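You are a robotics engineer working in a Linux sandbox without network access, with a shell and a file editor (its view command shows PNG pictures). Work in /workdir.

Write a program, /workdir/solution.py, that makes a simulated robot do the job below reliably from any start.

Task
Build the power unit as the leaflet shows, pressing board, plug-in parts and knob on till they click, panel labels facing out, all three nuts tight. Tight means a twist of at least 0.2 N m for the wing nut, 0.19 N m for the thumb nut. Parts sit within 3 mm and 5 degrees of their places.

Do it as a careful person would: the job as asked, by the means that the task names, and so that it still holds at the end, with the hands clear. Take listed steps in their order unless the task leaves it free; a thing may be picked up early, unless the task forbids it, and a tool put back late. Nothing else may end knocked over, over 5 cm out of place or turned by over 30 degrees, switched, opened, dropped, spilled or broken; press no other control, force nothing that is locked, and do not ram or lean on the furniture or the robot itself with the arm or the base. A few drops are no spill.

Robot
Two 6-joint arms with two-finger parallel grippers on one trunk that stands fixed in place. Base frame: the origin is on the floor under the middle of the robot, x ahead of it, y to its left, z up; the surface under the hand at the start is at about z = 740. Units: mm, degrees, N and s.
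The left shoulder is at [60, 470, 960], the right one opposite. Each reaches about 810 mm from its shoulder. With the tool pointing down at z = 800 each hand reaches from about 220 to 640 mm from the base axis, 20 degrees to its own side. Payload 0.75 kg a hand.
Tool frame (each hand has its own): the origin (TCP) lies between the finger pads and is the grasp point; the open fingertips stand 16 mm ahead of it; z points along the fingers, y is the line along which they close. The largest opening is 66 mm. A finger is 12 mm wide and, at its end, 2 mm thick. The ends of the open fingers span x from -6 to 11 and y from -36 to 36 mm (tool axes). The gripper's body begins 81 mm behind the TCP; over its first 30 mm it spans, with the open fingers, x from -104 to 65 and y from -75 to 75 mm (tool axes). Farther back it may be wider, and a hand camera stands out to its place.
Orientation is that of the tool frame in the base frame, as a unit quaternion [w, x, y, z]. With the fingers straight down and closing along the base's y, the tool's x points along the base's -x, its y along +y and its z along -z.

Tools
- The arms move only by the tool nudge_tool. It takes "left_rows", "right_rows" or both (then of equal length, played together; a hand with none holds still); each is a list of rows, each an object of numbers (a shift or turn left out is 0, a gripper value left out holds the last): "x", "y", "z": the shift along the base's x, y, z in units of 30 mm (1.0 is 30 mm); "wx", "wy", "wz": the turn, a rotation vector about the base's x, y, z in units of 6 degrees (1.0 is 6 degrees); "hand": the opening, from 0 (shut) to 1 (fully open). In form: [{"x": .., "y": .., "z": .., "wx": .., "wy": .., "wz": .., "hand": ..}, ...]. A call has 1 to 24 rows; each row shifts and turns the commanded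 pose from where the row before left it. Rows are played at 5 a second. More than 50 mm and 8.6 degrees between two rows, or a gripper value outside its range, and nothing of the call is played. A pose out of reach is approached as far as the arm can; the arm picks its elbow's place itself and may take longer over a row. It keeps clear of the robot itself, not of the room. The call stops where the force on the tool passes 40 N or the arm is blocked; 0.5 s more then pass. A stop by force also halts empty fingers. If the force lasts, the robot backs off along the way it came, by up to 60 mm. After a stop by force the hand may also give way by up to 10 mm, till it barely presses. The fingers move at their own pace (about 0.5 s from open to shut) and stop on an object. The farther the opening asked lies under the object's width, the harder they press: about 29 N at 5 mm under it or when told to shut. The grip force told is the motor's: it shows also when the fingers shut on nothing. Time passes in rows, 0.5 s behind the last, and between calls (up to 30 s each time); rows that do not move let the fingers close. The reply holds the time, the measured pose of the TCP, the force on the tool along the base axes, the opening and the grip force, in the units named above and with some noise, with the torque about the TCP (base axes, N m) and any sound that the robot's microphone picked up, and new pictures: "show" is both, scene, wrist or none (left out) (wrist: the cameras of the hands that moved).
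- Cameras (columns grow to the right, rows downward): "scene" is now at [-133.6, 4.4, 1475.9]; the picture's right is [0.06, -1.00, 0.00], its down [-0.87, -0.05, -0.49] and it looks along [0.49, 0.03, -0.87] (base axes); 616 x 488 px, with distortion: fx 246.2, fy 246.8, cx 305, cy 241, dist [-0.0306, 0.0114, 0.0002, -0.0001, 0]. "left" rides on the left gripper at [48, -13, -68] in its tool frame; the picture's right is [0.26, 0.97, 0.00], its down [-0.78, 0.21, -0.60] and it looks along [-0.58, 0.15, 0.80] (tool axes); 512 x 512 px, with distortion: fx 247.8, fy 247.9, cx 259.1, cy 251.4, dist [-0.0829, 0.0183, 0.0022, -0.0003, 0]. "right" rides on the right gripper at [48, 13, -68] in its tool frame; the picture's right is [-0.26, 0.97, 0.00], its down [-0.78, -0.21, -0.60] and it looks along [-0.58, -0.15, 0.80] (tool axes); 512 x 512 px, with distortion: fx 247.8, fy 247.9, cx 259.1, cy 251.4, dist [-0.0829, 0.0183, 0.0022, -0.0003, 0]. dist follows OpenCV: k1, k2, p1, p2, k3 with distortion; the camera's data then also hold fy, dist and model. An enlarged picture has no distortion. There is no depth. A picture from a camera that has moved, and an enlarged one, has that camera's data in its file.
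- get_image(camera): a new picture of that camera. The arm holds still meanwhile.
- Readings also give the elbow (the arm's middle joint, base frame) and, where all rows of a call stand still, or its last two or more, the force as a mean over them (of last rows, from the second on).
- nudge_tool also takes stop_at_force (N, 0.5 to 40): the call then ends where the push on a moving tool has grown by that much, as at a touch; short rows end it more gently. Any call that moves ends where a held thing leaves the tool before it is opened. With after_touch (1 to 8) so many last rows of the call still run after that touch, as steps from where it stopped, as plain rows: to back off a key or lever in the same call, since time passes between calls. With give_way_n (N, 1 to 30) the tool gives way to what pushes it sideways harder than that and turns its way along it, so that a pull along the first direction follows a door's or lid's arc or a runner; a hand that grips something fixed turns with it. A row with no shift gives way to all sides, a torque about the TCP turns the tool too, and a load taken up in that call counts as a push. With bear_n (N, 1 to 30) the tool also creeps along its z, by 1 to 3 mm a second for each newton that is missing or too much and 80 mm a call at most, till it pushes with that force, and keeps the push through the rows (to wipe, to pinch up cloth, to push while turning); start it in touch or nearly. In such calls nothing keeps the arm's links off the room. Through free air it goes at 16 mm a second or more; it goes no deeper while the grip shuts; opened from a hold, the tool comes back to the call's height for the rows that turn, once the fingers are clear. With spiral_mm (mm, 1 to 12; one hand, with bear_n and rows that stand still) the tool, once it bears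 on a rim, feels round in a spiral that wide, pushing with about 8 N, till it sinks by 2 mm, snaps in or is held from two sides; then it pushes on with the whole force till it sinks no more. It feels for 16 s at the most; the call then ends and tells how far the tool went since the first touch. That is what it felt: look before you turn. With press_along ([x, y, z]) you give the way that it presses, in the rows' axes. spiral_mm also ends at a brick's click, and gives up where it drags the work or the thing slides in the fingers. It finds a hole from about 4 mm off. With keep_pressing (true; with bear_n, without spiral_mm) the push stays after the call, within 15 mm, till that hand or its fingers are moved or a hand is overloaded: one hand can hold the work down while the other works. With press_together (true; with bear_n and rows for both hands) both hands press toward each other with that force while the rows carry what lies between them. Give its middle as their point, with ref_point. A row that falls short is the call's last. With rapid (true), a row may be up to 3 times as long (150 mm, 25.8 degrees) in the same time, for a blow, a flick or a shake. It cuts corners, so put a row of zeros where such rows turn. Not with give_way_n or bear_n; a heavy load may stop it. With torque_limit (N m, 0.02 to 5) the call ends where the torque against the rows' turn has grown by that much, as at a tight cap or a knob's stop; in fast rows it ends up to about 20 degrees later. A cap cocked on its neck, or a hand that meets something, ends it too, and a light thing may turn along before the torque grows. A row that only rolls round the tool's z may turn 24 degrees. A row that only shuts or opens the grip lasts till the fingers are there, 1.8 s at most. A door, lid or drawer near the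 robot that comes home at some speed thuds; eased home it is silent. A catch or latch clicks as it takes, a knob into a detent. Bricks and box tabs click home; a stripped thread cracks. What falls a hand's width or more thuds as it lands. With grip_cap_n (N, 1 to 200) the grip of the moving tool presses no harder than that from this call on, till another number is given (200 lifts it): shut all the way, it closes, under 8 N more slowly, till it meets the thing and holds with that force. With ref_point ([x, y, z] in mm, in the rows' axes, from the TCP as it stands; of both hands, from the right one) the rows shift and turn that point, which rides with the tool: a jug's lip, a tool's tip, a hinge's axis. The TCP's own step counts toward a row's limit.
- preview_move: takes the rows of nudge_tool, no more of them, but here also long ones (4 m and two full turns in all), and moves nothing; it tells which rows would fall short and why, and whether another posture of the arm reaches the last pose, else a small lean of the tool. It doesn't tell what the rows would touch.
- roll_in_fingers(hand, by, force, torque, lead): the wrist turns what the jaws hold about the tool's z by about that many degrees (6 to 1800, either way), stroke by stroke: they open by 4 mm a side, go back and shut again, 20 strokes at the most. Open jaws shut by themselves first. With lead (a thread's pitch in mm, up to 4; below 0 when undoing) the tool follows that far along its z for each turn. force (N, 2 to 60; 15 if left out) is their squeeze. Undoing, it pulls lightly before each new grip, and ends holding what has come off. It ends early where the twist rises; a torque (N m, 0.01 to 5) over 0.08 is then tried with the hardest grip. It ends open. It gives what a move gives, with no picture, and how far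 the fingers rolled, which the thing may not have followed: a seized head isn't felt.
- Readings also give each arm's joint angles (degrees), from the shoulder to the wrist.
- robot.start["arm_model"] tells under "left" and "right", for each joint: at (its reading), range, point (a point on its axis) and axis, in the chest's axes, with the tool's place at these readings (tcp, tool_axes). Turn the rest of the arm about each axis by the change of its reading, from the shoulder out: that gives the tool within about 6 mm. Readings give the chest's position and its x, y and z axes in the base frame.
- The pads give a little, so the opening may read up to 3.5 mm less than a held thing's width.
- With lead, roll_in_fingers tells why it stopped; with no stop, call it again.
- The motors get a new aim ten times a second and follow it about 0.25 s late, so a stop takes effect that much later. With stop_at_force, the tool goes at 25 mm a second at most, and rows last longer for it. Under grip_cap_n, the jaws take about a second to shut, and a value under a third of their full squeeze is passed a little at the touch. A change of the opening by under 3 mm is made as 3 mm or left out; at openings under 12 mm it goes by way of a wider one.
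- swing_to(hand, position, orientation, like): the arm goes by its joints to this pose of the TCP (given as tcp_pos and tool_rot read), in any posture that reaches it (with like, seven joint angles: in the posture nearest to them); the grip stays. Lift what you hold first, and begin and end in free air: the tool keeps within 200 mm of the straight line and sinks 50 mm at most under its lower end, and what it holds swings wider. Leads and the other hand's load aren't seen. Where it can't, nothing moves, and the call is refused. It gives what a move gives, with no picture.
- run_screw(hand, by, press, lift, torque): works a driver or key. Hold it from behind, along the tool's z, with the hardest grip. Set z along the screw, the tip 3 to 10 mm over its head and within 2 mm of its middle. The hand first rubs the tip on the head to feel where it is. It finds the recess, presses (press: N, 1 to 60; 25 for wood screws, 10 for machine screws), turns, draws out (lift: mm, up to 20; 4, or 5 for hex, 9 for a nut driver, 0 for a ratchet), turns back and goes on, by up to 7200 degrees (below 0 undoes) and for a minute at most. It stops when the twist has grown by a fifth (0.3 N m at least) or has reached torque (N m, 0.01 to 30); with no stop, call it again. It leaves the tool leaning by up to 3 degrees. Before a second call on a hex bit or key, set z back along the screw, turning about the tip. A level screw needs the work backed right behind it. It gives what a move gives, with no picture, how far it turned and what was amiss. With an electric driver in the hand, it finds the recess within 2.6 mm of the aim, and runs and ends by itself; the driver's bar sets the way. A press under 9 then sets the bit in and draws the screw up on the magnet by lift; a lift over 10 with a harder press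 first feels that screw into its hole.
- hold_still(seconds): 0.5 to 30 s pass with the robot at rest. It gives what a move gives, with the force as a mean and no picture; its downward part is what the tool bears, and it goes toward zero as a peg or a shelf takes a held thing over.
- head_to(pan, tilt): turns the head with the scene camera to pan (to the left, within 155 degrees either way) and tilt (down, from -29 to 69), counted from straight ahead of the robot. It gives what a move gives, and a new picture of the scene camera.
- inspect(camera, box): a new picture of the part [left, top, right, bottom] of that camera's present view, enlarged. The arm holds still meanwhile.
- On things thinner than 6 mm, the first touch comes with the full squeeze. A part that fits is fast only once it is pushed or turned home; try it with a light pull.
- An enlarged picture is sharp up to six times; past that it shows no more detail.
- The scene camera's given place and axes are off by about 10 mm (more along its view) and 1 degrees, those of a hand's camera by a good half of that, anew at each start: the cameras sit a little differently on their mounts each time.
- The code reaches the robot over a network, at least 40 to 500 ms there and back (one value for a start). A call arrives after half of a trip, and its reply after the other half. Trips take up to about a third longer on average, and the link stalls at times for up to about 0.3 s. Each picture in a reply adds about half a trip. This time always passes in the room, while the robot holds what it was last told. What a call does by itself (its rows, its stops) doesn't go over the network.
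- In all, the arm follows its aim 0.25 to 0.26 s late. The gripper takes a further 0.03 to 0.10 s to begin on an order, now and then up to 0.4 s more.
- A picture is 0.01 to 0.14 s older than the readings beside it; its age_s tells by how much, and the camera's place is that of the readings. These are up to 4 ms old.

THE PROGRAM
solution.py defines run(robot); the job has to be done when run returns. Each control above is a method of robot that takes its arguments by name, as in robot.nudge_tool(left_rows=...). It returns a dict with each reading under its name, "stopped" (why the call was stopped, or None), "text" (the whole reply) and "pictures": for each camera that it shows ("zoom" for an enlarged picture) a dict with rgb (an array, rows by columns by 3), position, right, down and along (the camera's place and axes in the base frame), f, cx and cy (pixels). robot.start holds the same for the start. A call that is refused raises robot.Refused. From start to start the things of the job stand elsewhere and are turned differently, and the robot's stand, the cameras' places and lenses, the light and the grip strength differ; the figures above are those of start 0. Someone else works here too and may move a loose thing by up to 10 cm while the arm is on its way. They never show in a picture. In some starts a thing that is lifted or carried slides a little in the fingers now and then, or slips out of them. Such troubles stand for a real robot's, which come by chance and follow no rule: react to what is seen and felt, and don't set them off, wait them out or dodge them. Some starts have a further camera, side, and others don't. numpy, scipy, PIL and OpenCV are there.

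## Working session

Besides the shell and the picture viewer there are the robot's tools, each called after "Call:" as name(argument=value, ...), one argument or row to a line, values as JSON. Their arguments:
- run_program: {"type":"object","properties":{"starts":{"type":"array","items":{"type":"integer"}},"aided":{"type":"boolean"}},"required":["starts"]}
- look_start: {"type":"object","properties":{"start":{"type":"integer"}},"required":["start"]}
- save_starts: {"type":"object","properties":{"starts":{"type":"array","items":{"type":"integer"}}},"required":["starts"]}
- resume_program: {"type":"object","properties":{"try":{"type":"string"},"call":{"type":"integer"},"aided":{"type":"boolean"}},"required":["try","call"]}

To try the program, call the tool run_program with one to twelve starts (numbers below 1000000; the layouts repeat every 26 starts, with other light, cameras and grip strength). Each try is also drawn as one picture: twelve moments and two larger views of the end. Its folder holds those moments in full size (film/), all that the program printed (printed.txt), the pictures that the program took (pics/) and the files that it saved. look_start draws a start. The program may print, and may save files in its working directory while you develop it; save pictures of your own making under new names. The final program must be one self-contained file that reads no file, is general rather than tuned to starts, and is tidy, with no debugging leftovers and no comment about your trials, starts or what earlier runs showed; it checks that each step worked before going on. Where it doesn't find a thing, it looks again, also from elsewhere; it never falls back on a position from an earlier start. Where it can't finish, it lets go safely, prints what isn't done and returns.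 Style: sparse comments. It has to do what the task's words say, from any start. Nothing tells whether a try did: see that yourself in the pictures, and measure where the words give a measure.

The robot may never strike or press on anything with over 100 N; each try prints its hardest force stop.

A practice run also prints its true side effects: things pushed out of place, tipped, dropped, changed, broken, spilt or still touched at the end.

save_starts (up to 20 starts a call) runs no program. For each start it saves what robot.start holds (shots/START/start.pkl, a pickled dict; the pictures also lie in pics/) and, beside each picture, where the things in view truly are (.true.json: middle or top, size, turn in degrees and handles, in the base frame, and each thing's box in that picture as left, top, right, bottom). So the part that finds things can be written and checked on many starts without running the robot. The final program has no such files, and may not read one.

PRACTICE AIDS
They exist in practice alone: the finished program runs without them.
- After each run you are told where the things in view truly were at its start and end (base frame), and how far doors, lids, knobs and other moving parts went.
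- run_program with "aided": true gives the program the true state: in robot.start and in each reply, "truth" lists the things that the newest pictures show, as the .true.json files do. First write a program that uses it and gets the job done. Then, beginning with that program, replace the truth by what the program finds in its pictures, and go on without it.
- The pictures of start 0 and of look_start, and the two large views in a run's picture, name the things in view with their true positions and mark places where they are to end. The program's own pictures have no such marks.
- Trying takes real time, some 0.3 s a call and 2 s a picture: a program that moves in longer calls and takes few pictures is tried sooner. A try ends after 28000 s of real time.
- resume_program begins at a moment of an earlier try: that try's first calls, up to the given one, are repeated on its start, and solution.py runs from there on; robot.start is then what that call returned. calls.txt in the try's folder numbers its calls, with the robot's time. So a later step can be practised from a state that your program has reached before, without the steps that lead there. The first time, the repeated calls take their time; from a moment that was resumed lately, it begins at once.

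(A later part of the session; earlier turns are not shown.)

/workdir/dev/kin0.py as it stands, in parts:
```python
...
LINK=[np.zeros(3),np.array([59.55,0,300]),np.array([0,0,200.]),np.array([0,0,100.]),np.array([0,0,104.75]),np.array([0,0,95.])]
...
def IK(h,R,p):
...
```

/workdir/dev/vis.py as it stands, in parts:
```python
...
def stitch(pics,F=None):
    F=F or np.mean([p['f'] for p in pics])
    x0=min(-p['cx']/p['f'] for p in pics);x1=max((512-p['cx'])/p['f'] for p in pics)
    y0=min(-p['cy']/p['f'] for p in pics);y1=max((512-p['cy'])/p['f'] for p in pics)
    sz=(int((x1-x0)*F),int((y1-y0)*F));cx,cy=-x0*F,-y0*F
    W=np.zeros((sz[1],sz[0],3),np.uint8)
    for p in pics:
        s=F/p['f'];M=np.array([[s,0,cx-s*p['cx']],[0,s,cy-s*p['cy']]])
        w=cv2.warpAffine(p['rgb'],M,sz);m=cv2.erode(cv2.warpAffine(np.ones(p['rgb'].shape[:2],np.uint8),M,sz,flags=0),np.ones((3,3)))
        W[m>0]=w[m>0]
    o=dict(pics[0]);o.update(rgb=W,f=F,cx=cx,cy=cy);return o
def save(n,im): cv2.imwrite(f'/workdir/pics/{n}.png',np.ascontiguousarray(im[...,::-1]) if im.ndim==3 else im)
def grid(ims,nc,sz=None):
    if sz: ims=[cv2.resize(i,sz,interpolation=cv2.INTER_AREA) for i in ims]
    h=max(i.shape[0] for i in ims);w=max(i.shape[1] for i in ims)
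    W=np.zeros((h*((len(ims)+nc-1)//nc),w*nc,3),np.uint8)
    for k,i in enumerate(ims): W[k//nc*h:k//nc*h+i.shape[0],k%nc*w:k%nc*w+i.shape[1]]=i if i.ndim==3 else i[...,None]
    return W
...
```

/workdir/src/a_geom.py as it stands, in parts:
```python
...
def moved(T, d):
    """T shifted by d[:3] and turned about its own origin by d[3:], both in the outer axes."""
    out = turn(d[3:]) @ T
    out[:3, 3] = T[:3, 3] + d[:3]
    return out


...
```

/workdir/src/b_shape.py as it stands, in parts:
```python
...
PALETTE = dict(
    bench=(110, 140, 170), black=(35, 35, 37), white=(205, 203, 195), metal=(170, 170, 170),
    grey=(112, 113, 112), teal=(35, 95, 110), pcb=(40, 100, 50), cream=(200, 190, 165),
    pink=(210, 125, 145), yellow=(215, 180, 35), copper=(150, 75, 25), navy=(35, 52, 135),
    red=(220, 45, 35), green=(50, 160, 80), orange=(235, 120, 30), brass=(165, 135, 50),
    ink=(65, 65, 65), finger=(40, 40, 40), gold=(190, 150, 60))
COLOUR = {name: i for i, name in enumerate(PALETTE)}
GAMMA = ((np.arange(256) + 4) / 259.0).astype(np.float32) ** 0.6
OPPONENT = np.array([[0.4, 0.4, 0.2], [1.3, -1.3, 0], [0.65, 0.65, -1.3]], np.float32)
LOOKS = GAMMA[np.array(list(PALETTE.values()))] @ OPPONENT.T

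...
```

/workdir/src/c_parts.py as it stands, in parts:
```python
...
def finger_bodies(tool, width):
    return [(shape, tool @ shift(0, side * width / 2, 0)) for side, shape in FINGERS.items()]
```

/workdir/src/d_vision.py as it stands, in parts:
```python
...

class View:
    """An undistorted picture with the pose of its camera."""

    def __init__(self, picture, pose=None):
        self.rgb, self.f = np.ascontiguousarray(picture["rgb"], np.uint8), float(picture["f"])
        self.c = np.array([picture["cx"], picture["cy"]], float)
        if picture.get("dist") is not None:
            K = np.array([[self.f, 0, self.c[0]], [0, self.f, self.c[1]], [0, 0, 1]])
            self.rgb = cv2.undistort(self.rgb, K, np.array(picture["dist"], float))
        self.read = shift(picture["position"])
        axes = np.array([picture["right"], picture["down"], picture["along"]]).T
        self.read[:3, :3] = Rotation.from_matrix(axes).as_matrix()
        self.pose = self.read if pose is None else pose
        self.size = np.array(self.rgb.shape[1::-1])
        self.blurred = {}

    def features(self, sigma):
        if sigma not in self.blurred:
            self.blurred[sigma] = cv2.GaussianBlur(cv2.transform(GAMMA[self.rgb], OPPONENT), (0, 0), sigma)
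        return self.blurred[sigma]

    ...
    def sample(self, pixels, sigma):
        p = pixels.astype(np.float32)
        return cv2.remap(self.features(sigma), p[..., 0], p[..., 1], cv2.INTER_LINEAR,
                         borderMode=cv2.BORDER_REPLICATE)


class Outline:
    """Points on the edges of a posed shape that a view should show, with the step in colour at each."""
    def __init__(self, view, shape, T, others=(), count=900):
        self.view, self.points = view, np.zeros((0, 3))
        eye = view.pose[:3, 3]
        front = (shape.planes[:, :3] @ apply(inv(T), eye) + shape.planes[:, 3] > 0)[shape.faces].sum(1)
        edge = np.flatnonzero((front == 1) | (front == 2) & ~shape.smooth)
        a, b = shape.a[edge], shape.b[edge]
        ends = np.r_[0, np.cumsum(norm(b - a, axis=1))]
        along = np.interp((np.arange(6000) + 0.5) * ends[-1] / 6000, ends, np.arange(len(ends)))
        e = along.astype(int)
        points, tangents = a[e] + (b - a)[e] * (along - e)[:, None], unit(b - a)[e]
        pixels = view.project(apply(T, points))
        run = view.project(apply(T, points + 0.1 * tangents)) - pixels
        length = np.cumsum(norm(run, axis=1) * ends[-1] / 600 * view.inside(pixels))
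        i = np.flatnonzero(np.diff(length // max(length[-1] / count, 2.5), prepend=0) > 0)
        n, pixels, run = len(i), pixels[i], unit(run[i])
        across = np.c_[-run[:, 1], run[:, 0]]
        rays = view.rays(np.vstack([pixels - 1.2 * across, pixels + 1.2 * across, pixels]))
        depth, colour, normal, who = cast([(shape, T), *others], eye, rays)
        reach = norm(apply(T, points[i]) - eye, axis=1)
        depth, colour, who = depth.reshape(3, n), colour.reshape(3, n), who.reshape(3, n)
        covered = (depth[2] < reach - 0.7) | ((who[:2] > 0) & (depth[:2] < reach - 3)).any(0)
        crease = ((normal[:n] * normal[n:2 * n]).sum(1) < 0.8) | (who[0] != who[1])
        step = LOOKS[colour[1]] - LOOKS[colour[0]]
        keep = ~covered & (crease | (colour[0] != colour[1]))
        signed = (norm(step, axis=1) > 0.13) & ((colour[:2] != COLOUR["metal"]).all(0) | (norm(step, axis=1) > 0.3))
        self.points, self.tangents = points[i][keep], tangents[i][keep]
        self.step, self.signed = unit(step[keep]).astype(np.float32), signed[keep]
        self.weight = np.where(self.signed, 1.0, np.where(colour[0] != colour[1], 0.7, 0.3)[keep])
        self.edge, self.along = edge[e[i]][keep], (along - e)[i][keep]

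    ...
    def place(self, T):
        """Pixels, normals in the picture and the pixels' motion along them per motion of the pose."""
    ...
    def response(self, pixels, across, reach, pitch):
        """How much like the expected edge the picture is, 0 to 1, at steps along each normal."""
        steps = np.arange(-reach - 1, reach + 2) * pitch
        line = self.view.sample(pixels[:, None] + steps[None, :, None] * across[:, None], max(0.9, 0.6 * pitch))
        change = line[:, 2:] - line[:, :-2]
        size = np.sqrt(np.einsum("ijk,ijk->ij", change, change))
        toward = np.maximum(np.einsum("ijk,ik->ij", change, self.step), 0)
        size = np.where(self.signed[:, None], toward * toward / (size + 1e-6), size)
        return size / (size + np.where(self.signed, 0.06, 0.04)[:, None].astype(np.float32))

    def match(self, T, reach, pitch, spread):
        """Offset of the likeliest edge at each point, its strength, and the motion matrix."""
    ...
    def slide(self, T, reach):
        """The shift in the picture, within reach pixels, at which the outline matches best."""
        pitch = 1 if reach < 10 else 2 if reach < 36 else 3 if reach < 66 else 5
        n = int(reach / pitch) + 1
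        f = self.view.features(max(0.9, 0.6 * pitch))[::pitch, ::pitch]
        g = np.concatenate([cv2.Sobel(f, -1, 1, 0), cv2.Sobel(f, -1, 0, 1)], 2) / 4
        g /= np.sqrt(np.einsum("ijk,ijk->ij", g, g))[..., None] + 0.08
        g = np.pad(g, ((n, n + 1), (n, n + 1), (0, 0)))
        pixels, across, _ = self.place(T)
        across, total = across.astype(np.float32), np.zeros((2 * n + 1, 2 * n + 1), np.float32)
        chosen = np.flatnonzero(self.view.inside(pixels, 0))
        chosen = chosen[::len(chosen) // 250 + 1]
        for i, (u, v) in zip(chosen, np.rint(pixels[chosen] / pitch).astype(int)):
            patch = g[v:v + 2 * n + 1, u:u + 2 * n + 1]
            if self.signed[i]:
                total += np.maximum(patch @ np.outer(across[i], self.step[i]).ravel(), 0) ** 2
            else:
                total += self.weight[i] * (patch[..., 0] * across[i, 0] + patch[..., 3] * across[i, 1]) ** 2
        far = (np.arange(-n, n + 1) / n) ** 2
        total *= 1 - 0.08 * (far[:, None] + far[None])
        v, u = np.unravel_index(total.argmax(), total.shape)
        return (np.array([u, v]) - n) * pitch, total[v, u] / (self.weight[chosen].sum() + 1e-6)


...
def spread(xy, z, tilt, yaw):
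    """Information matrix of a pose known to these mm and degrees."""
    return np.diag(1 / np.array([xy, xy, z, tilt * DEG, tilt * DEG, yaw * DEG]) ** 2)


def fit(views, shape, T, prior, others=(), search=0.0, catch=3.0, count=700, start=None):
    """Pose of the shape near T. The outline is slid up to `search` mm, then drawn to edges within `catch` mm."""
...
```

View /workdir/pics/c1.png

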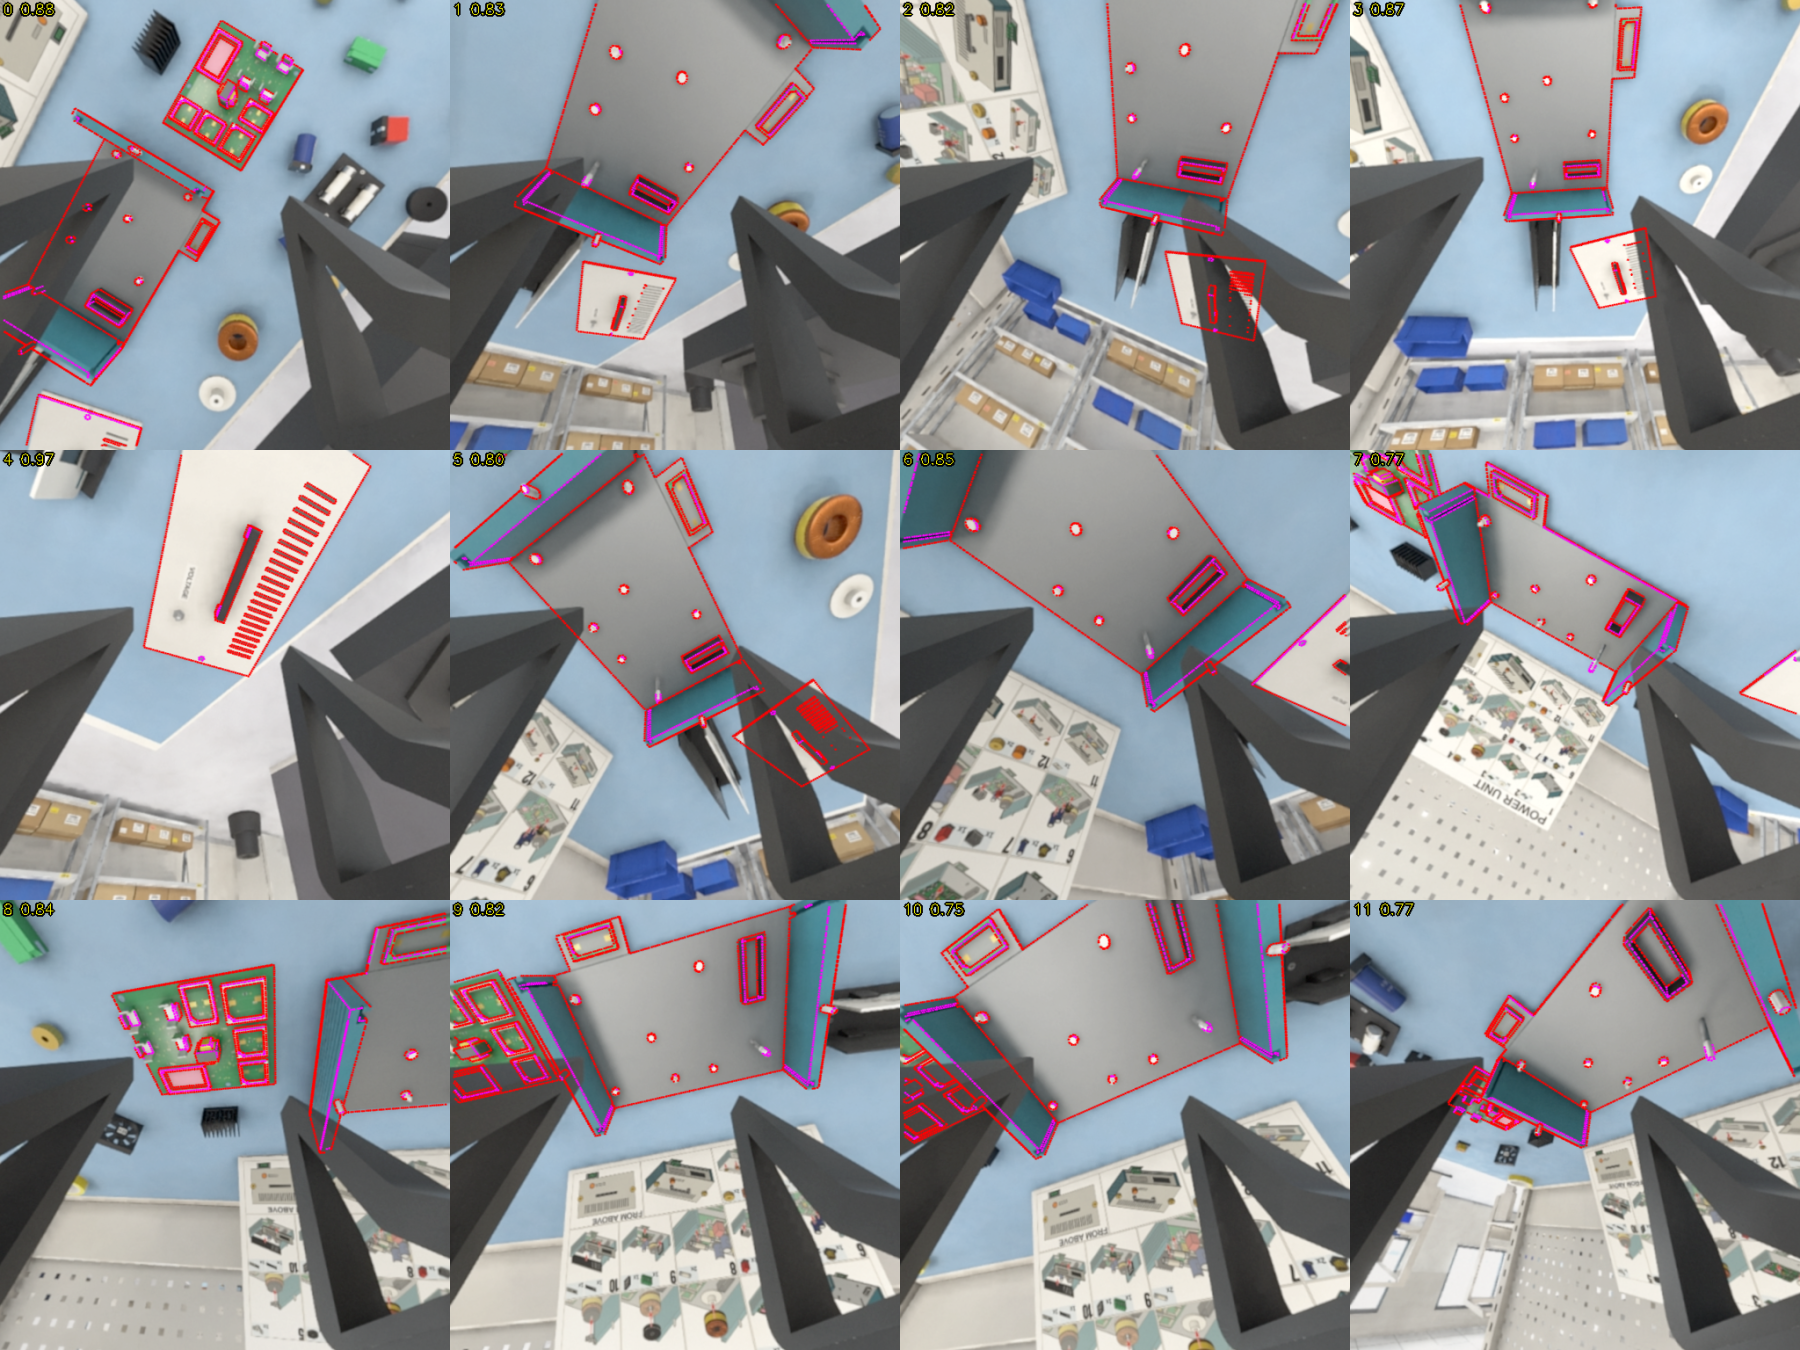

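```bash
cd /workdir && cat > dev/k2.py <<'E'
exec(open('/workdir/dev/env.py').read())
import kin0
MASS=[(1,.7926,(20.7,0,226.5)),(2,.3222,(0,0,105.7)),(3,.4148,(0,6.8,51.3)),(4,.1154,(-10.6,0,46.7)),(5,.2517,(-4,0,4.5)),(5,.4216,(-34.2,0,-10.6)),(5,.1726,(0,0,49.6))]
def frames(q):
    R=np.eye(3);p=np.zeros(3);F=[]
    for i,(f,k) in enumerate(((kin0.rz,2),(kin0.ry,1),(kin0.ry,1),(kin0.rz,2),(kin0.ry,1),(kin0.rz,2))):
        a=R[:,k];R=R@f(q[i]);F.append((R,p,a));p=p+R@kin0.LINK[i]
    return F
def grav(q):
    F=frames(q);t=np.zeros(6)
    for j,m,c in MASS:
        P=F[j][1]+F[j][0]@np.array(c)
        for i in range(j+1): t[i]+=F[i][2]@np.cross(P-F[i][1],[0,0,-9.81*m])/1000
    return t
if __name__=='__main__':
  for s in map(int,sys.argv[1:]):
    out,W,mount=pickle.load(open(f'dev/K{s}.pkl','rb'));last=None
    for v,r,cmd,tool,n,f in out:
        true=W[n]@inv(f.pose)@tool
        q=kin0.IK('left',tool[:3,:3],tool[:3,3]);qt=kin0.IK('left',true[:3,:3],true[:3,3]);qc=kin0.IK('left',*cmd)
        if n=='chassis' and f.score>.7: print(''.join('%5.0f'%x for x in q/DEG),'|',''.join('%6.2f'%x for x in (qt-q)/DEG),'|',''.join('%6.2f'%x for x in grav(q)[1:]),'|',''.join('%6.2f'%x for x in (qc-q)/DEG))
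E
python dev/k2.py 18 8
```

```text
  -26   30   74   -0   77 -143 |  -0.24  0.87 -1.48  1.05  2.37  1.28 |   8.28  3.93 -0.11 -0.13  0.00 |   0.00 -0.25 -1.21  0.10  0.44 -0.01
  -34   14   94   21   59 -126 |   0.11  0.85 -1.19  0.78  2.02  1.57 |   6.92  4.19 -0.43  0.13 -0.06 |  -0.14 -1.73  0.02  0.15 -0.32  0.12
  -29   26   63    0   92 -110 |  -0.18  1.34 -2.18  1.04  2.67  1.44 |   8.13  4.13 -0.17 -0.06  0.00 |   0.02 -0.34 -0.80 -0.09 -0.03  0.06
  -27   27   76   -6   80  -80 |   0.00  0.77 -1.32  0.87  1.97  1.50 |   8.19  4.06 -0.07 -0.02  0.01 |   0.10 -0.31 -0.96 -0.05  0.26  0.12
  -24   29   76   -0   76  -59 |   0.06  1.00 -1.78  0.70  2.28  1.59 |   8.43  4.11 -0.15  0.07  0.00 |   0.14 -0.49  0.10  0.14 -0.55  0.27
  -30  -16  143    2   19  -45 |  -0.13  0.94 -0.86  1.53  1.32  0.54 |   3.27  3.98 -0.11  0.64 -0.06 |  -0.48 -0.80 -0.18  1.02 -0.28 -1.05
  -28   28   71    0   83   -9 |   0.21  0.84 -1.46  0.47  1.85  1.81 |   8.45  4.27 -0.05  0.13  0.00 |  -0.01 -2.14  0.23 -0.09  0.01  0.16
  -24   29   76   -0   75    8 |   0.20  0.59 -0.98  0.31  1.47  1.96 |   8.45  4.20 -0.01  0.15 -0.00 |  -0.01 -0.03 -0.66  0.02  0.26  0.26
  -15    2  122  -26   40   55 |   0.24  0.87 -0.62 -0.57  1.10  3.02 |   5.30  3.88  0.27  0.29 -0.01 |  -0.03 -1.27 -0.31 -0.23 -0.00 -0.22
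  -25   19   77    0   86   59 |   0.05  0.45 -0.56  0.34  1.21  1.63 |   7.48  4.23  0.10  0.07 -0.00 |  -0.17 -0.33 -0.81 -0.05 -0.30  0.01
  -20   24   80   -4   78   80 |  -0.17  0.64 -0.88  0.42  1.52  1.41 |   7.86  4.07  0.18  0.01 -0.01 |   0.06 -0.23 -0.10 -0.36 -0.43  0.31
  -29   24   81   -0   76   93 |   0.05  0.91 -1.45  0.33  2.12  1.61 |   7.84  4.03  0.12 -0.01 -0.00 |  -0.09 -0.48 -0.19  0.09 -0.21  0.05
  -19   42   64  -17   85  130 |   0.02  1.33 -2.36  0.33  2.88  1.23 |   9.16  3.78  0.35 -0.26  0.01 |  -0.08 -2.05 -0.24 -0.14  0.14 -0.10
  -27   24   68   -0   90  143 |   0.36  1.27 -2.03  0.10  2.71  1.91 |   7.89  4.04  0.07 -0.14 -0.00 |  -0.34 -1.96  0.04  0.15  0.06  0.10
  -27   22   84    0   77  160 |   0.24  1.01 -1.59  0.26  2.47  1.86 |   7.44  3.88  0.02 -0.16 -0.00 |  -0.10 -1.52 -0.34 -0.15  0.15  0.30
  -28   19   84    0   78  143 |   0.14  0.88 -1.35  0.32  2.23  1.71 |   7.27  3.95  0.06 -0.13 -0.00 |  -0.10 -0.20 -1.18 -0.14  0.14  0.14
  -22   19   80    0   82  127 |   0.38  0.86 -1.20 -0.04  2.10  1.98 |   7.35  4.03  0.09 -0.10 -0.00 |   0.14 -0.68 -0.92 -0.07  0.15 -0.34
  -22   33   79   -4   73  118 |   0.20  1.25 -2.09  0.11  2.81  1.83 |   8.37  3.76  0.16 -0.14 -0.01 |  -0.27 -0.38 -1.03 -0.28 -0.22 -0.40
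  -27   30   82    0   70   76 |   0.03  0.87 -1.50  0.35  2.16  1.66 |   8.25  3.88  0.11  0.01 -0.01 |  -0.09 -2.08 -0.12 -0.04 -0.06 -0.22
  -23   19   84    3   81   70 |   0.22  0.62 -0.82  0.12  1.46  1.92 |   7.38  4.05  0.07 -0.02 -0.01 |  -0.23 -1.56 -0.67  0.27  0.59 -0.64
  -27   14  110    0   38   43 |   0.37  0.80 -1.14 -0.27  1.71  2.61 |   6.64  3.89  0.06  0.42  0.03 |  -0.31 -1.75  0.07 -0.08 -0.26 -0.55
  -24   56   16   -6  122   24 |  -0.35 -2.04  4.13  0.55 -0.94  1.82 |  10.16  3.89  0.13 -0.08 -0.03 |  -0.01 -1.48  0.97  0.08 -0.76 -0.03
  -25   30   86   -0   66   -8 |   0.09  0.68 -1.14  0.54  1.62  1.63 |   8.24  3.90 -0.04  0.13 -0.00 |  -0.39 -1.91 -0.01  0.31  0.09 -0.77
  -28    2  126    0   19  -25 |   0.11  0.65 -0.47  0.65  0.79  1.67 |   5.37  3.98 -0.07  0.66 -0.04 |  -0.25 -1.27 -0.16 -0.30 -0.18  0.17
  -29   24   88   -0   69  -58 |   0.05  0.68 -1.20  0.80  1.87  1.51 |   7.74  3.93 -0.14  0.06  0.00 |  -0.15 -1.83  0.23  0.00 -0.24 -0.65
  -27   24   80   -0   77  -75 |   0.07  0.94 -1.56  0.75  2.17  1.57 |   7.92  4.09 -0.17  0.03  0.00 |  -0.17 -0.35 -0.82  0.07 -0.06 -0.51
  -21   13  103  -11   57  -78 |   0.01  0.78 -1.17  0.81  1.92  1.44 |   6.51  3.91 -0.02  0.15 -0.02 |  -0.18 -1.54 -0.04 -0.01 -0.12 -0.51
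  -24   -1  110   -0   53 -126 |   0.25  0.49 -0.43  0.51  1.39  1.95 |   5.19  4.19 -0.14  0.23 -0.04 |   0.02 -1.31 -0.43  0.03 -0.28 -0.13
  -26   20   87   -1   79 -143 |   0.24  0.96 -1.64  0.48  2.51  1.80 |   7.22  3.78 -0.10 -0.22  0.01 |  -0.23 -0.11 -1.20 -0.21  0.36 -0.41
  -27    5  113    0   44 -160 |  -0.18  0.90 -1.19  1.06  2.15  1.21 |   5.65  3.88 -0.07  0.18 -0.02 |  -0.25 -1.37 -0.10 -0.06 -0.16 -0.08
  -23   18   92   -0   70 -143 |  -0.30 -0.37  0.68  0.49 -0.88  3.11 |   7.02  3.80 -0.11 -0.13  0.00 |  -0.07 -0.02 -1.01  0.09  0.07 -0.12
  -32    2  108   21   55 -128 |  -0.03 -0.18  0.43  0.31 -0.71  3.27 |   5.56  4.12 -0.41  0.14 -0.06 |  -0.13 -1.37 -0.02  0.55 -0.44  0.22
  -26   13   83    0   85 -110 |  -0.34 -0.11  0.30  0.48 -0.67  3.10 |   6.81  4.11 -0.17 -0.06  0.00 |   0.19 -0.34 -0.71 -0.27  0.08  0.23
  -25   16   93   -6   75  -79 |  -0.16 -0.52  0.83  0.40 -1.15  3.21 |   6.93  3.94 -0.07 -0.02  0.01 |  -0.14 -0.17 -0.76 -0.01  0.00 -0.08
  -21   18   93   -0   69  -59 |   0.02 -0.38  0.63  0.15 -1.07  3.50 |   7.17  3.97 -0.15  0.08  0.00 |   0.23 -0.20 -0.10  0.09 -0.25  0.36
  -29  -29  152    5   22  -49 |   0.24 -0.55  0.71  0.10 -1.08  3.68 |   1.89  4.13 -0.14  0.63 -0.06 |   0.06 -0.66 -0.11 -0.24 -0.22  0.41
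  -26   16   89    0   77   -9 |  -0.07 -0.54  0.90  0.14 -1.37  3.43 |   7.11  4.18 -0.05  0.13  0.00 |   0.20 -1.50 -0.38 -0.15  0.31  0.42
  -21   18   93    0   70    8 |   0.04 -0.50  0.83 -0.07 -1.35  3.62 |   7.23  4.06 -0.01  0.15  0.00 |   0.11  0.07 -0.25 -0.10 -0.30  0.28
  -11   -8  132  -27   41   57 |   0.28 -0.29  0.64 -0.70 -1.08  4.27 |   4.09  3.83  0.28  0.26 -0.01 |   0.38 -1.05 -0.15 -0.42 -0.14  0.55
  -24   12   92    0   77   59 |   0.00 -0.17  0.36 -0.16 -0.86  3.63 |   6.64  4.14  0.10  0.07 -0.00 |   0.01 -0.08 -0.93 -0.03  0.09  0.14
  -33   10   94   23   82   71 |  -0.11 -0.25  0.50  0.01 -0.96  3.43 |   6.32  4.04 -0.26 -0.05  0.00 |  -0.06 -1.80  0.23  0.44 -0.36  0.01
  -19   14   95    0   71   92 |   0.00 -0.00  0.15 -0.19 -0.60  3.59 |   6.73  3.95  0.11 -0.00 -0.00 |   0.26 -0.12 -0.32 -0.18 -0.04  0.26
  -20   18   91  -12   78  140 |  -0.22 -0.04  0.12  0.11 -0.39  3.22 |   6.95  3.77  0.25 -0.21  0.01 |   0.14 -1.78  0.05 -0.33 -0.25  0.20
  -23   34   75   -0   87  143 |  -0.20 -0.16  0.42  0.12 -0.64  3.30 |   8.34  3.58  0.06 -0.37 -0.02 |  -0.12 -0.25 -0.97  0.16  0.23 -0.03
  -24   12   86    0   84  160 |   0.02 -0.45  0.73 -0.07 -0.86  3.53 |   6.50  3.99  0.02 -0.16 -0.00 |  -0.01 -1.56 -0.01 -0.04 -0.21  0.35
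  -21   16  103    0   62  143 |  -0.18 -0.24  0.45  0.18 -0.61  3.27 |   6.50  3.52  0.05 -0.13 -0.00 |  -0.08 -0.03 -0.77 -0.08 -0.31 -0.15
  -26   11   98    0   74  127 |  -0.04  0.06  0.10 -0.05 -0.39  3.49 |   6.22  3.85  0.09 -0.12 -0.01 |   0.06 -1.56 -0.83 -0.05  0.05 -0.38
  -23   21   80    9  102  114 |   0.05 -0.16  0.46 -0.11 -0.81  3.51 |   7.15  3.69 -0.04 -0.41 -0.06 |   0.18 -0.18 -0.89  0.28  0.13 -0.12
  -26   38   60   -0   99   76 |  -0.39 -0.13  0.34  0.20 -0.79  3.04 |   8.96  3.91  0.12 -0.24 -0.04 |   0.23 -2.02 -0.24  0.01  0.35 -0.09
  -19   21   97  -12   66   80 |   0.05 -0.22  0.48 -0.20 -0.85  3.63 |   7.21  3.69  0.27 -0.04 -0.02 |   0.28 -1.34 -0.44 -0.26 -0.09  0.03
  -20    5  103   -0   73   42 |   0.07 -0.41  0.72 -0.13 -1.29  3.69 |   5.85  4.07  0.07  0.10 -0.00 |   0.04 -1.27 -0.35  0.08 -0.02  0.00
  -22   11   94   -1   77   16 |   0.07 -0.59  0.91 -0.06 -1.34  3.66 |   6.58  4.15  0.03  0.11 -0.00 |   0.10 -0.27 -0.83 -0.04  0.09 -0.09
  -23   40   48   -0  108   -8 |  -0.06 -0.23  0.40  0.10 -1.02  3.53 |   9.26  4.07 -0.05 -0.11  0.01 |  -0.04 -0.16 -1.19  0.18  0.37 -0.23
  -23   19  103   -0   60  -25 |  -0.03 -0.42  0.72  0.20 -1.28  3.30 |   6.98  3.66 -0.08  0.12  0.00 |   0.28 -1.65 -0.08  0.02 -0.25 -0.32
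  -26   15   91    0   75  -59 |  -0.20 -0.53  0.88  0.39 -1.27  3.20 |   6.96  4.06 -0.15  0.06  0.00 |   0.27 -1.43 -0.76 -0.19  0.22 -0.03
  -27   15  103    0   64  -76 |  -0.12 -0.54  0.89  0.42 -1.21  3.19 |   6.55  3.73 -0.16  0.02  0.00 |   0.01 -1.62 -0.12 -0.11  0.05 -0.06
  -28   15   94    9   72  -93 |  -0.18 -0.18  0.34  0.37 -0.67  3.18 |   6.87  3.96 -0.30 -0.01  0.00 |  -0.14 -0.41 -0.40  0.12 -0.37 -0.29
  -21  -41  150   -2   37 -123 |   1.00 -0.23  0.61 -1.09 -0.97  5.19 |   0.89  4.42 -0.12  0.48 -0.07 |  -0.22 -0.38  0.12  0.30 -0.87 -0.45
  -25   14  103    1   60 -152 |  -0.35 -0.50  0.90  0.62 -1.04  2.87 |   6.41  3.67 -0.10 -0.06 -0.01 |  -0.10 -0.56 -0.39  0.21 -0.28 -0.36
  -22  -12  122   -0   52 -160 |  -0.13 -0.35  0.61  0.23 -0.80  3.35 |   3.81  4.14 -0.08  0.18 -0.02 |   0.23 -1.17 -0.06  0.04 -0.40 -0.43
```

```bash
cd /workdir && cat > dev/k3.py <<'E'
exec(open('/workdir/dev/env.py').read())
# bundle: per picture pose, object poses, intrinsics
for s in map(int,sys.argv[1:]):
    out,W,mount=pickle.load(open(f'dev/K{s}.pkl','rb'))
    out=[o for o in out if o[5].score>.7];names=list(W)
    for v,r,cmd,tool,n,f in out: v.pose=W[n]@inv(f.pose)@v.pose
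    for width in (5,3,2,2,2):
        N=4+6+6*len(out);H=np.eye(N)*1e-4;g=np.zeros(N);infos=[];ee=[]
        for i,(v,r,cmd,tool,n,f) in enumerate(out):
            hand=finger_bodies(v.pose@inv(mount),66);I=np.zeros((6,6))
            for k,m in enumerate(names):
                if norm(W[m][:3,3]-v.pose[:3,3])>(360 if m!='chassis' else 500): continue
                o=Outline(v,SHAPES[m],W[m],hand+[(SHAPES[x],W[x]) for x in names if x!=m],900)
                if len(o)<12: continue
                e,st,J=o.match(W[m],int(width+1),1,.7*width);px,ac,_=o.place(W[m]);A=np.zeros((len(e),N))
                rad=(ac*(px-v.c)).sum(1);A[:,0]=rad;A[:,1:3]=ac;A[:,3]=rad*(norm(px-v.c,axis=1)/v.f)**2*0
                if k: A[:,1+3*k:4+3*k]=J[:,[0,1,5]]
                Jc=-np.c_[J[:,:3],J[:,3:]+np.cross(W[m][:3,3]-v.pose[:3,3],J[:,:3])];A[:,10+6*i:16+6*i]=Jc
                w=o.weight*st/(1+(e/(.4*width))**2)**2;w*=min(1,120/w.sum())/.4**2;H+=(A*w[:,None]).T@A;g+=A.T@(w*e);I+=(Jc*w[:,None]).T@Jc;ee.append(np.sqrt(w@e**2/w.sum()))
            infos.append(I)
        d=np.linalg.solve(H,g)
        for k,m in enumerate(names):
            if k: a=d[1+3*k:4+3*k];W[m]=moved(W[m],np.array([a[0],a[1],0,0,0,a[2]]))
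        for i,o in enumerate(out): v=o[0];v.pose=moved(v.pose,d[10+6*i:16+6*i]);v.f*=1+d[0];v.c=v.c+d[1:3]
        print(s,round(v.f,2),v.c,np.mean(ee).round(3),np.sqrt(np.diag(np.linalg.inv(H)))[:3]*[248,1,1])
    pickle.dump(([(o[0].pose,o[3],I,o[2],o[1]) for o,I in zip(out,infos)],W,mount),open(f'dev/KB{s}.pkl','wb'))
    print({k:v for k,v in pickle.load(open(f'shots/{s}/start.pkl','rb'))['pictures']['left'].items() if k in('f','fy','cx','cy')})
E
python dev/k3.py 18 4 8
```

```text
18 248.78 [258.82 252.57] 0.627 [0.1  0.06 0.1 ]
18 249.07 [258.77 252.87] 0.445 [0.1  0.06 0.1 ]
18 249.21 [258.77 252.99] 0.351 [0.11 0.06 0.1 ]
18 249.27 [258.75 253.03] 0.344 [0.11 0.06 0.1 ]
18 249.3 [258.74 253.05] 0.341 [0.11 0.06 0.1 ]
{'f': 247.8, 'cx': 259.1, 'cy': 251.4, 'fy': 247.9}
4 248.57 [258.65 252.22] 0.729 [0.1  0.07 0.09]
4 248.7 [258.51 252.42] 0.482 [0.1  0.07 0.09]
4 248.81 [258.42 252.55] 0.37 [0.1  0.07 0.09]
4 248.88 [258.35 252.63] 0.355 [0.1  0.07 0.09]
4 248.91 [258.34 252.67] 0.344 [0.1  0.07 0.09]
{'f': 247.8, 'cx': 259.1, 'cy': 251.4, 'fy': 247.9}
8 247.96 [258.8  251.57] 0.659 [0.1  0.06 0.1 ]
8 248.06 [258.72 251.7 ] 0.395 [0.1  0.06 0.09]
8 248.12 [258.69 251.76] 0.307 [0.1  0.06 0.09]
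8 248.19 [258.7  251.79] 0.297 [0.1  0.06 0.09]
8 248.19 [258.69 251.8 ] 0.295 [0.1  0.06 0.09]
{'f': 247.8, 'cx': 259.1, 'cy': 251.4, 'fy': 247.9}
```

```bash
cd /workdir && cat > dev/k4.py <<'E'
exec(open('/workdir/dev/env.py').read())
def cmp(w,z):
    a,b=View(w),View(z);s=a.f/b.f
    M=np.array([[s,0,a.c[0]-s*b.c[0]],[0,s,a.c[1]-s*b.c[1]]],np.float32)
    ga=cv2.cvtColor(a.rgb,cv2.COLOR_RGB2GRAY).astype(np.float32);gb=cv2.GaussianBlur(cv2.cvtColor(b.rgb,cv2.COLOR_RGB2GRAY).astype(np.float32),(0,0),.6/s)
    cc,M2=cv2.findTransformECC(gb,ga,M.copy(),cv2.MOTION_AFFINE,(3,80,1e-7),None,1)
    print(round(cc,3),round(b.f,1),b.c,(M2[:,:2]/s).ravel()*247.8,(M2-M)@[256,256,1])
for s in(18,4,8):
    log=pickle.load(open(f'runs/010_start{s}/log.pkl','rb'))
    for e in log[-7:-2]: print(s,e[1],end=' ');cmp(*e[3])
log=pickle.load(open(f'runs/008_start18/log.pkl','rb'))
for z in log[0][3][1:]: cmp(log[0][3][0],z)
E
python dev/k4.py
```

```text
18 right 0.989 555.4 [253.6 284.2] [247.91  -0.05  -0.05 248.01] [-0.28 -0.25]
18 left 0.999 467.0 [253.8 239.6] [247.78  -0.05  -0.07 247.99] [-0.25 -0.2 ]
18 right 0.998 467.0 [253.8 239.6] [247.58  -0.12   0.01 247.77] [-0.26 -0.18]
18 left 0.998 467.0 [253.8 239.6] [247.85  -0.04  -0.05 247.91] [-0.27 -0.24]
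18 right 0.997 467.0 [253.8 239.6] [247.74  -0.22   0.02 247.88] [-0.27 -0.16]
4 right 0.989 555.4 [253.6 284.2] [247.8    0.06  -0.06 247.97] [-0.29 -0.25]
4 left 0.998 467.0 [253.8 239.6] [247.87   0.02  -0.03 247.88] [-0.27 -0.21]
4 right 0.999 467.0 [253.8 239.6] [247.62  -0.04   0.04 247.65] [-0.25 -0.2 ]
4 left 0.998 467.0 [253.8 239.6] [247.83   0.01  -0.   247.88] [-0.28 -0.21]
4 right 0.998 467.0 [253.8 239.6] [247.81  -0.12  -0.06 247.61] [-0.29 -0.16]
8 right 0.987 555.4 [253.6 284.2] [247.76   0.01   0.07 248.05] [-0.27 -0.25]
8 left 0.999 467.0 [253.8 239.6] [247.88  -0.02   0.04 247.92] [-0.26 -0.21]
8 right 0.998 467.0 [253.8 239.6] [247.81  -0.19   0.04 247.92] [-0.22 -0.18]
8 left 0.999 467.0 [253.8 239.6] [247.85  -0.01   0.02 247.9 ] [-0.27 -0.21]
8 right 0.997 467.0 [253.8 239.6] [247.76  -0.28   0.11 247.82] [-0.23 -0.15]
0.99 820.1 [702.5 924.7] [247.55  -0.66  -0.73 246.63] [-0.37 -0.26]
0.971 843.8 [270.8 934.8] [247.43   4.63   1.37 242.54] [-0.29 -0.36]
0.991 819.1 [-161.9  924. ] [247.32  -0.15   0.58 249.77] [-0.14 -0.66]
0.995 885.2 [724.1 529.8] [247.76  -0.18  -0.33 247.64] [-0.46 -0.46]
0.992 940.9 [272.  536.2] [247.69   1.03   0.56 247.49] [-0.29 -0.19]
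0.989 889.7 [-183.5  530.4] [248.04  -0.    -0.17 247.76] [-0.11 -0.22]
```

```bash
cd /workdir && sed -i 's/self.c = np.array(\[picture\["cx"\], picture\["cy"\]\], float)/self.c = np.array([picture["cx"], picture["cy"]], float) - 0.5/' src/d_vision.py && sed -i 's/cx,cy=-x0\*F,-y0\*F/cx,cy=-x0*F,-y0*F/; s/M=np.array(\[\[s,0,cx-s\*p\[.cx.\]\],\[0,s,cy-s\*p\[.cy.\]\]\])/M=np.array([[s,0,cx-.5-s*(p["cx"]-.5)],[0,s,cy-.5-s*(p["cy"]-.5)]])/' dev/vis.py && grep -n "M=np" dev/vis.py && python dev/f1.py >/dev/null && python dev/f2.py | tail -15 | cut -c1-200 | (head -1; tail -1) ; python dev/k1.py 18 4 8 >/dev/null; cat > dev/k5.py <<'E'
exec(open('/workdir/dev/env.py').read())
for s in (18,8):
  for gm in (.6,1,2.2):
    GAMMA=((np.arange(256)+4)/259.0).astype(np.float32)**gm
    out,W,mount=pickle.load(open(f'dev/K{s}.pkl','rb'));R=[];rms=[]
    for v,r,cmd,tool,n,f in out[:24]:
        f=fit(v,SHAPES[n],f.pose,spread(20,20,4,4),catch=1)
        o=Outline(v,SHAPES[n],f.pose,v.hand);e,st,J=o.match(f.pose,3,1,1.5);px,ac,_=o.place(f.pose)
        L=v.sample(np.stack([px-2.5*ac,px+2.5*ac],1),.9)[...,0]**(1/gm);c=(L[:,1]-L[:,0])/L.sum(1)
        w=o.weight*st/(1+(e/.8)**2)**2;A=np.c_[J,c];x=np.linalg.solve((A*w[:,None]).T@A,A.T@(w*e));R.append(x[-1]);rms.append(np.sqrt(w@e**2/w.sum()))
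    print(s,gm,np.array(R)[:9],np.mean(R).round(2),np.mean(rms).round(3))
E
python dev/k5.py
```

```text
9:        s=F/p['f'];M=np.array([[s,0,cx-.5-s*(p["cx"]-.5)],[0,s,cy-.5-s*(p["cy"]-.5)]])
2 0.41 xa=-1.288, xb=8.655, ka=0.363, kb=0.220, xh=2.320, zh=-0.172, ka2=0.348, kb2=0.184, y0=0.063, si=0.100, t=1.664, so=0.376
18 0.6 [-0.4  -0.44 -0.47 -0.47  0.12 -0.47 -0.48 -0.54 -0.09] -0.35 0.339
18 1 [-0.26 -0.2  -0.26 -0.24  0.3  -0.24 -0.21 -0.37 -0.15] -0.17 0.33
18 2.2 [0.31 0.65 0.5  0.61 1.01 0.55 0.84 0.32 0.05] 0.52 0.355
8 0.6 [-0.13 -0.13 -0.21  0.04  0.15 -0.22 -0.05 -0.2  -0.26] -0.06 0.3
8 1 [-0.01  0.07 -0.09  0.21  0.29 -0.01  0.07 -0.03 -0.25] 0.07 0.303
8 2.2 [0.38 0.63 0.46 0.59 0.7  0.56 0.76 0.39 0.17] 0.51 0.354
```

```bash
cd /workdir && python - <<'E'
import re
p='src/b_shape.py';s=open(p).read()
s=s.replace("GAMMA = ((np.arange(256) + 4) / 259.0).astype(np.float32) ** 0.6\n","")
s=s.replace("[0.65, 0.65, -1.3]], np.float32)","[0.65, 0.65, -1.3]], np.float32) / 255")
s=s.replace("LOOKS = GAMMA[np.array(list(PALETTE.values()))] @ OPPONENT.T","LOOKS = np.array(list(PALETTE.values()), np.float32) @ OPPONENT.T")
open(p,'w').write(s)
p='src/d_vision.py';s=open(p).read()
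s=s.replace("cv2.transform(GAMMA[self.rgb], OPPONENT)","cv2.transform(np.float32(self.rgb), OPPONENT)")
s=s.replace("change = line[:, 2:] - line[:, :-2]","change = (line[:, 2:] - line[:, :-2]) * contrast(line[..., :1].mean(1, keepdims=True))")
s=s.replace("cv2.Sobel(f, -1, 0, 1)], 2) / 4","cv2.Sobel(f, -1, 0, 1)], 2) / 4 * contrast(f[..., :1])")
s=s.replace("step = LOOKS[colour[1]] - LOOKS[colour[0]]","step = (LOOKS[colour[1]] - LOOKS[colour[0]]) * contrast(LOOKS[colour[:2], :1].mean(0))")
s=s.replace('''class View:''','''def contrast(brightness):
    return 0.6 * (brightness + 0.03) ** -0.4


class View:''')
open(p,'w').write(s)
E
python dev/f1.py >/dev/null && python dev/f2.py | tail -15 | cut -c1-200 ; python dev/k1.py 18 4 8 >/dev/null;python dev/k3.py 18 4 8 | grep -B1 fy
```

```text
2 0.39 xa=-1.301, xb=8.682, ka=0.365, kb=0.219, xh=2.410, zh=-0.129, ka2=0.351, kb2=0.179, y0=0.014, si=0.101, t=1.763, so=0.375
2 0.38 xa=-1.301, xb=8.688, ka=0.364, kb=0.219, xh=2.442, zh=-0.084, ka2=0.351, kb2=0.178, y0=0.015, si=0.101, t=1.724, so=0.375
[0.1  0.1  0.   0.   0.1  0.06 0.   0.   0.01 0.   0.05 0.   0.1  0.01 0.04 0.02 0.07 0.02]
[[  0.37   5.41   0.75  -0.77   0.2   -0.28]
 [ -5.68  -8.13  -0.04  -0.66   0.24  -1.04]
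 [  9.67   2.05  -6.29   0.26   0.56  -0.25]
 [  1.66  -7.29   2.74   0.41   0.46  -0.59]
 [ -2.81  -0.77   5.96  -0.31   0.43   0.12]
 [  7.04   0.83 -10.57   0.27   0.46   0.17]
 [ -2.82  -3.44  -3.97  -0.5   -0.46  -1.65]
 [  3.36  -0.8    0.57  -0.38  -0.45  -1.82]
 [  0.78  -2.53   0.83  -0.73   0.35   0.21]
 [ -0.93   0.59   3.81   0.36   0.36   0.87]
 [  0.64  -3.4   -2.2    0.35   0.25   0.09]
 [ -4.17   1.95  -0.39  -0.48  -0.63   0.46]] [-0.43 -0.55 -0.61 -0.04  0.1  -0.03] [4.04 3.43 3.42 0.43 0.36 0.8 ]
18 248.98 [258.62 252.46] 0.332 [0.11 0.06 0.1 ]
{'f': 247.8, 'cx': 259.1, 'cy': 251.4, 'fy': 247.9}
--
4 248.64 [258.41 252.23] 0.339 [0.1  0.07 0.09]
{'f': 247.8, 'cx': 259.1, 'cy': 251.4, 'fy': 247.9}
--
8 248.17 [258.59 251.61] 0.296 [0.1  0.06 0.09]
{'f': 247.8, 'cx': 259.1, 'cy': 251.4, 'fy': 247.9}
```

```bash
cd /workdir && cat > dev/k6.py <<'E'
exec(open('/workdir/dev/env.py').read())
ims=[]
for s in (18,8):
    out,W,mount=pickle.load(open(f'dev/K{s}.pkl','rb'));PX=[];AC=[];E=[];WW=[]
    for i,(v,r,cmd,tool,n,f) in enumerate(out):
        f=fit(v,SHAPES[n],f.pose,spread(20,20,4,4),catch=1)
        o=Outline(v,SHAPES[n],f.pose,v.hand);e,st,J=o.match(f.pose,3,1,1.5);px,ac,_=o.place(f.pose)
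        if i in(9,15):
            im=cv2.resize(v.rgb[:360],None,fx=1.8,fy=1.8,interpolation=cv2.INTER_CUBIC)
            for p,a,x,t in zip(px,ac,e,st):
                if t>.3: cv2.line(im,tuple(((p+.5)*1.8*16-8).astype(int)),tuple((((p+.5)*1.8+a*x*25)*16-8).astype(int)),(255,0,0),1,cv2.LINE_AA,4)
            ims.append(im)
save('c1',grid(ims,2))
E
python dev/k6.py
```

```text
(no output)
```

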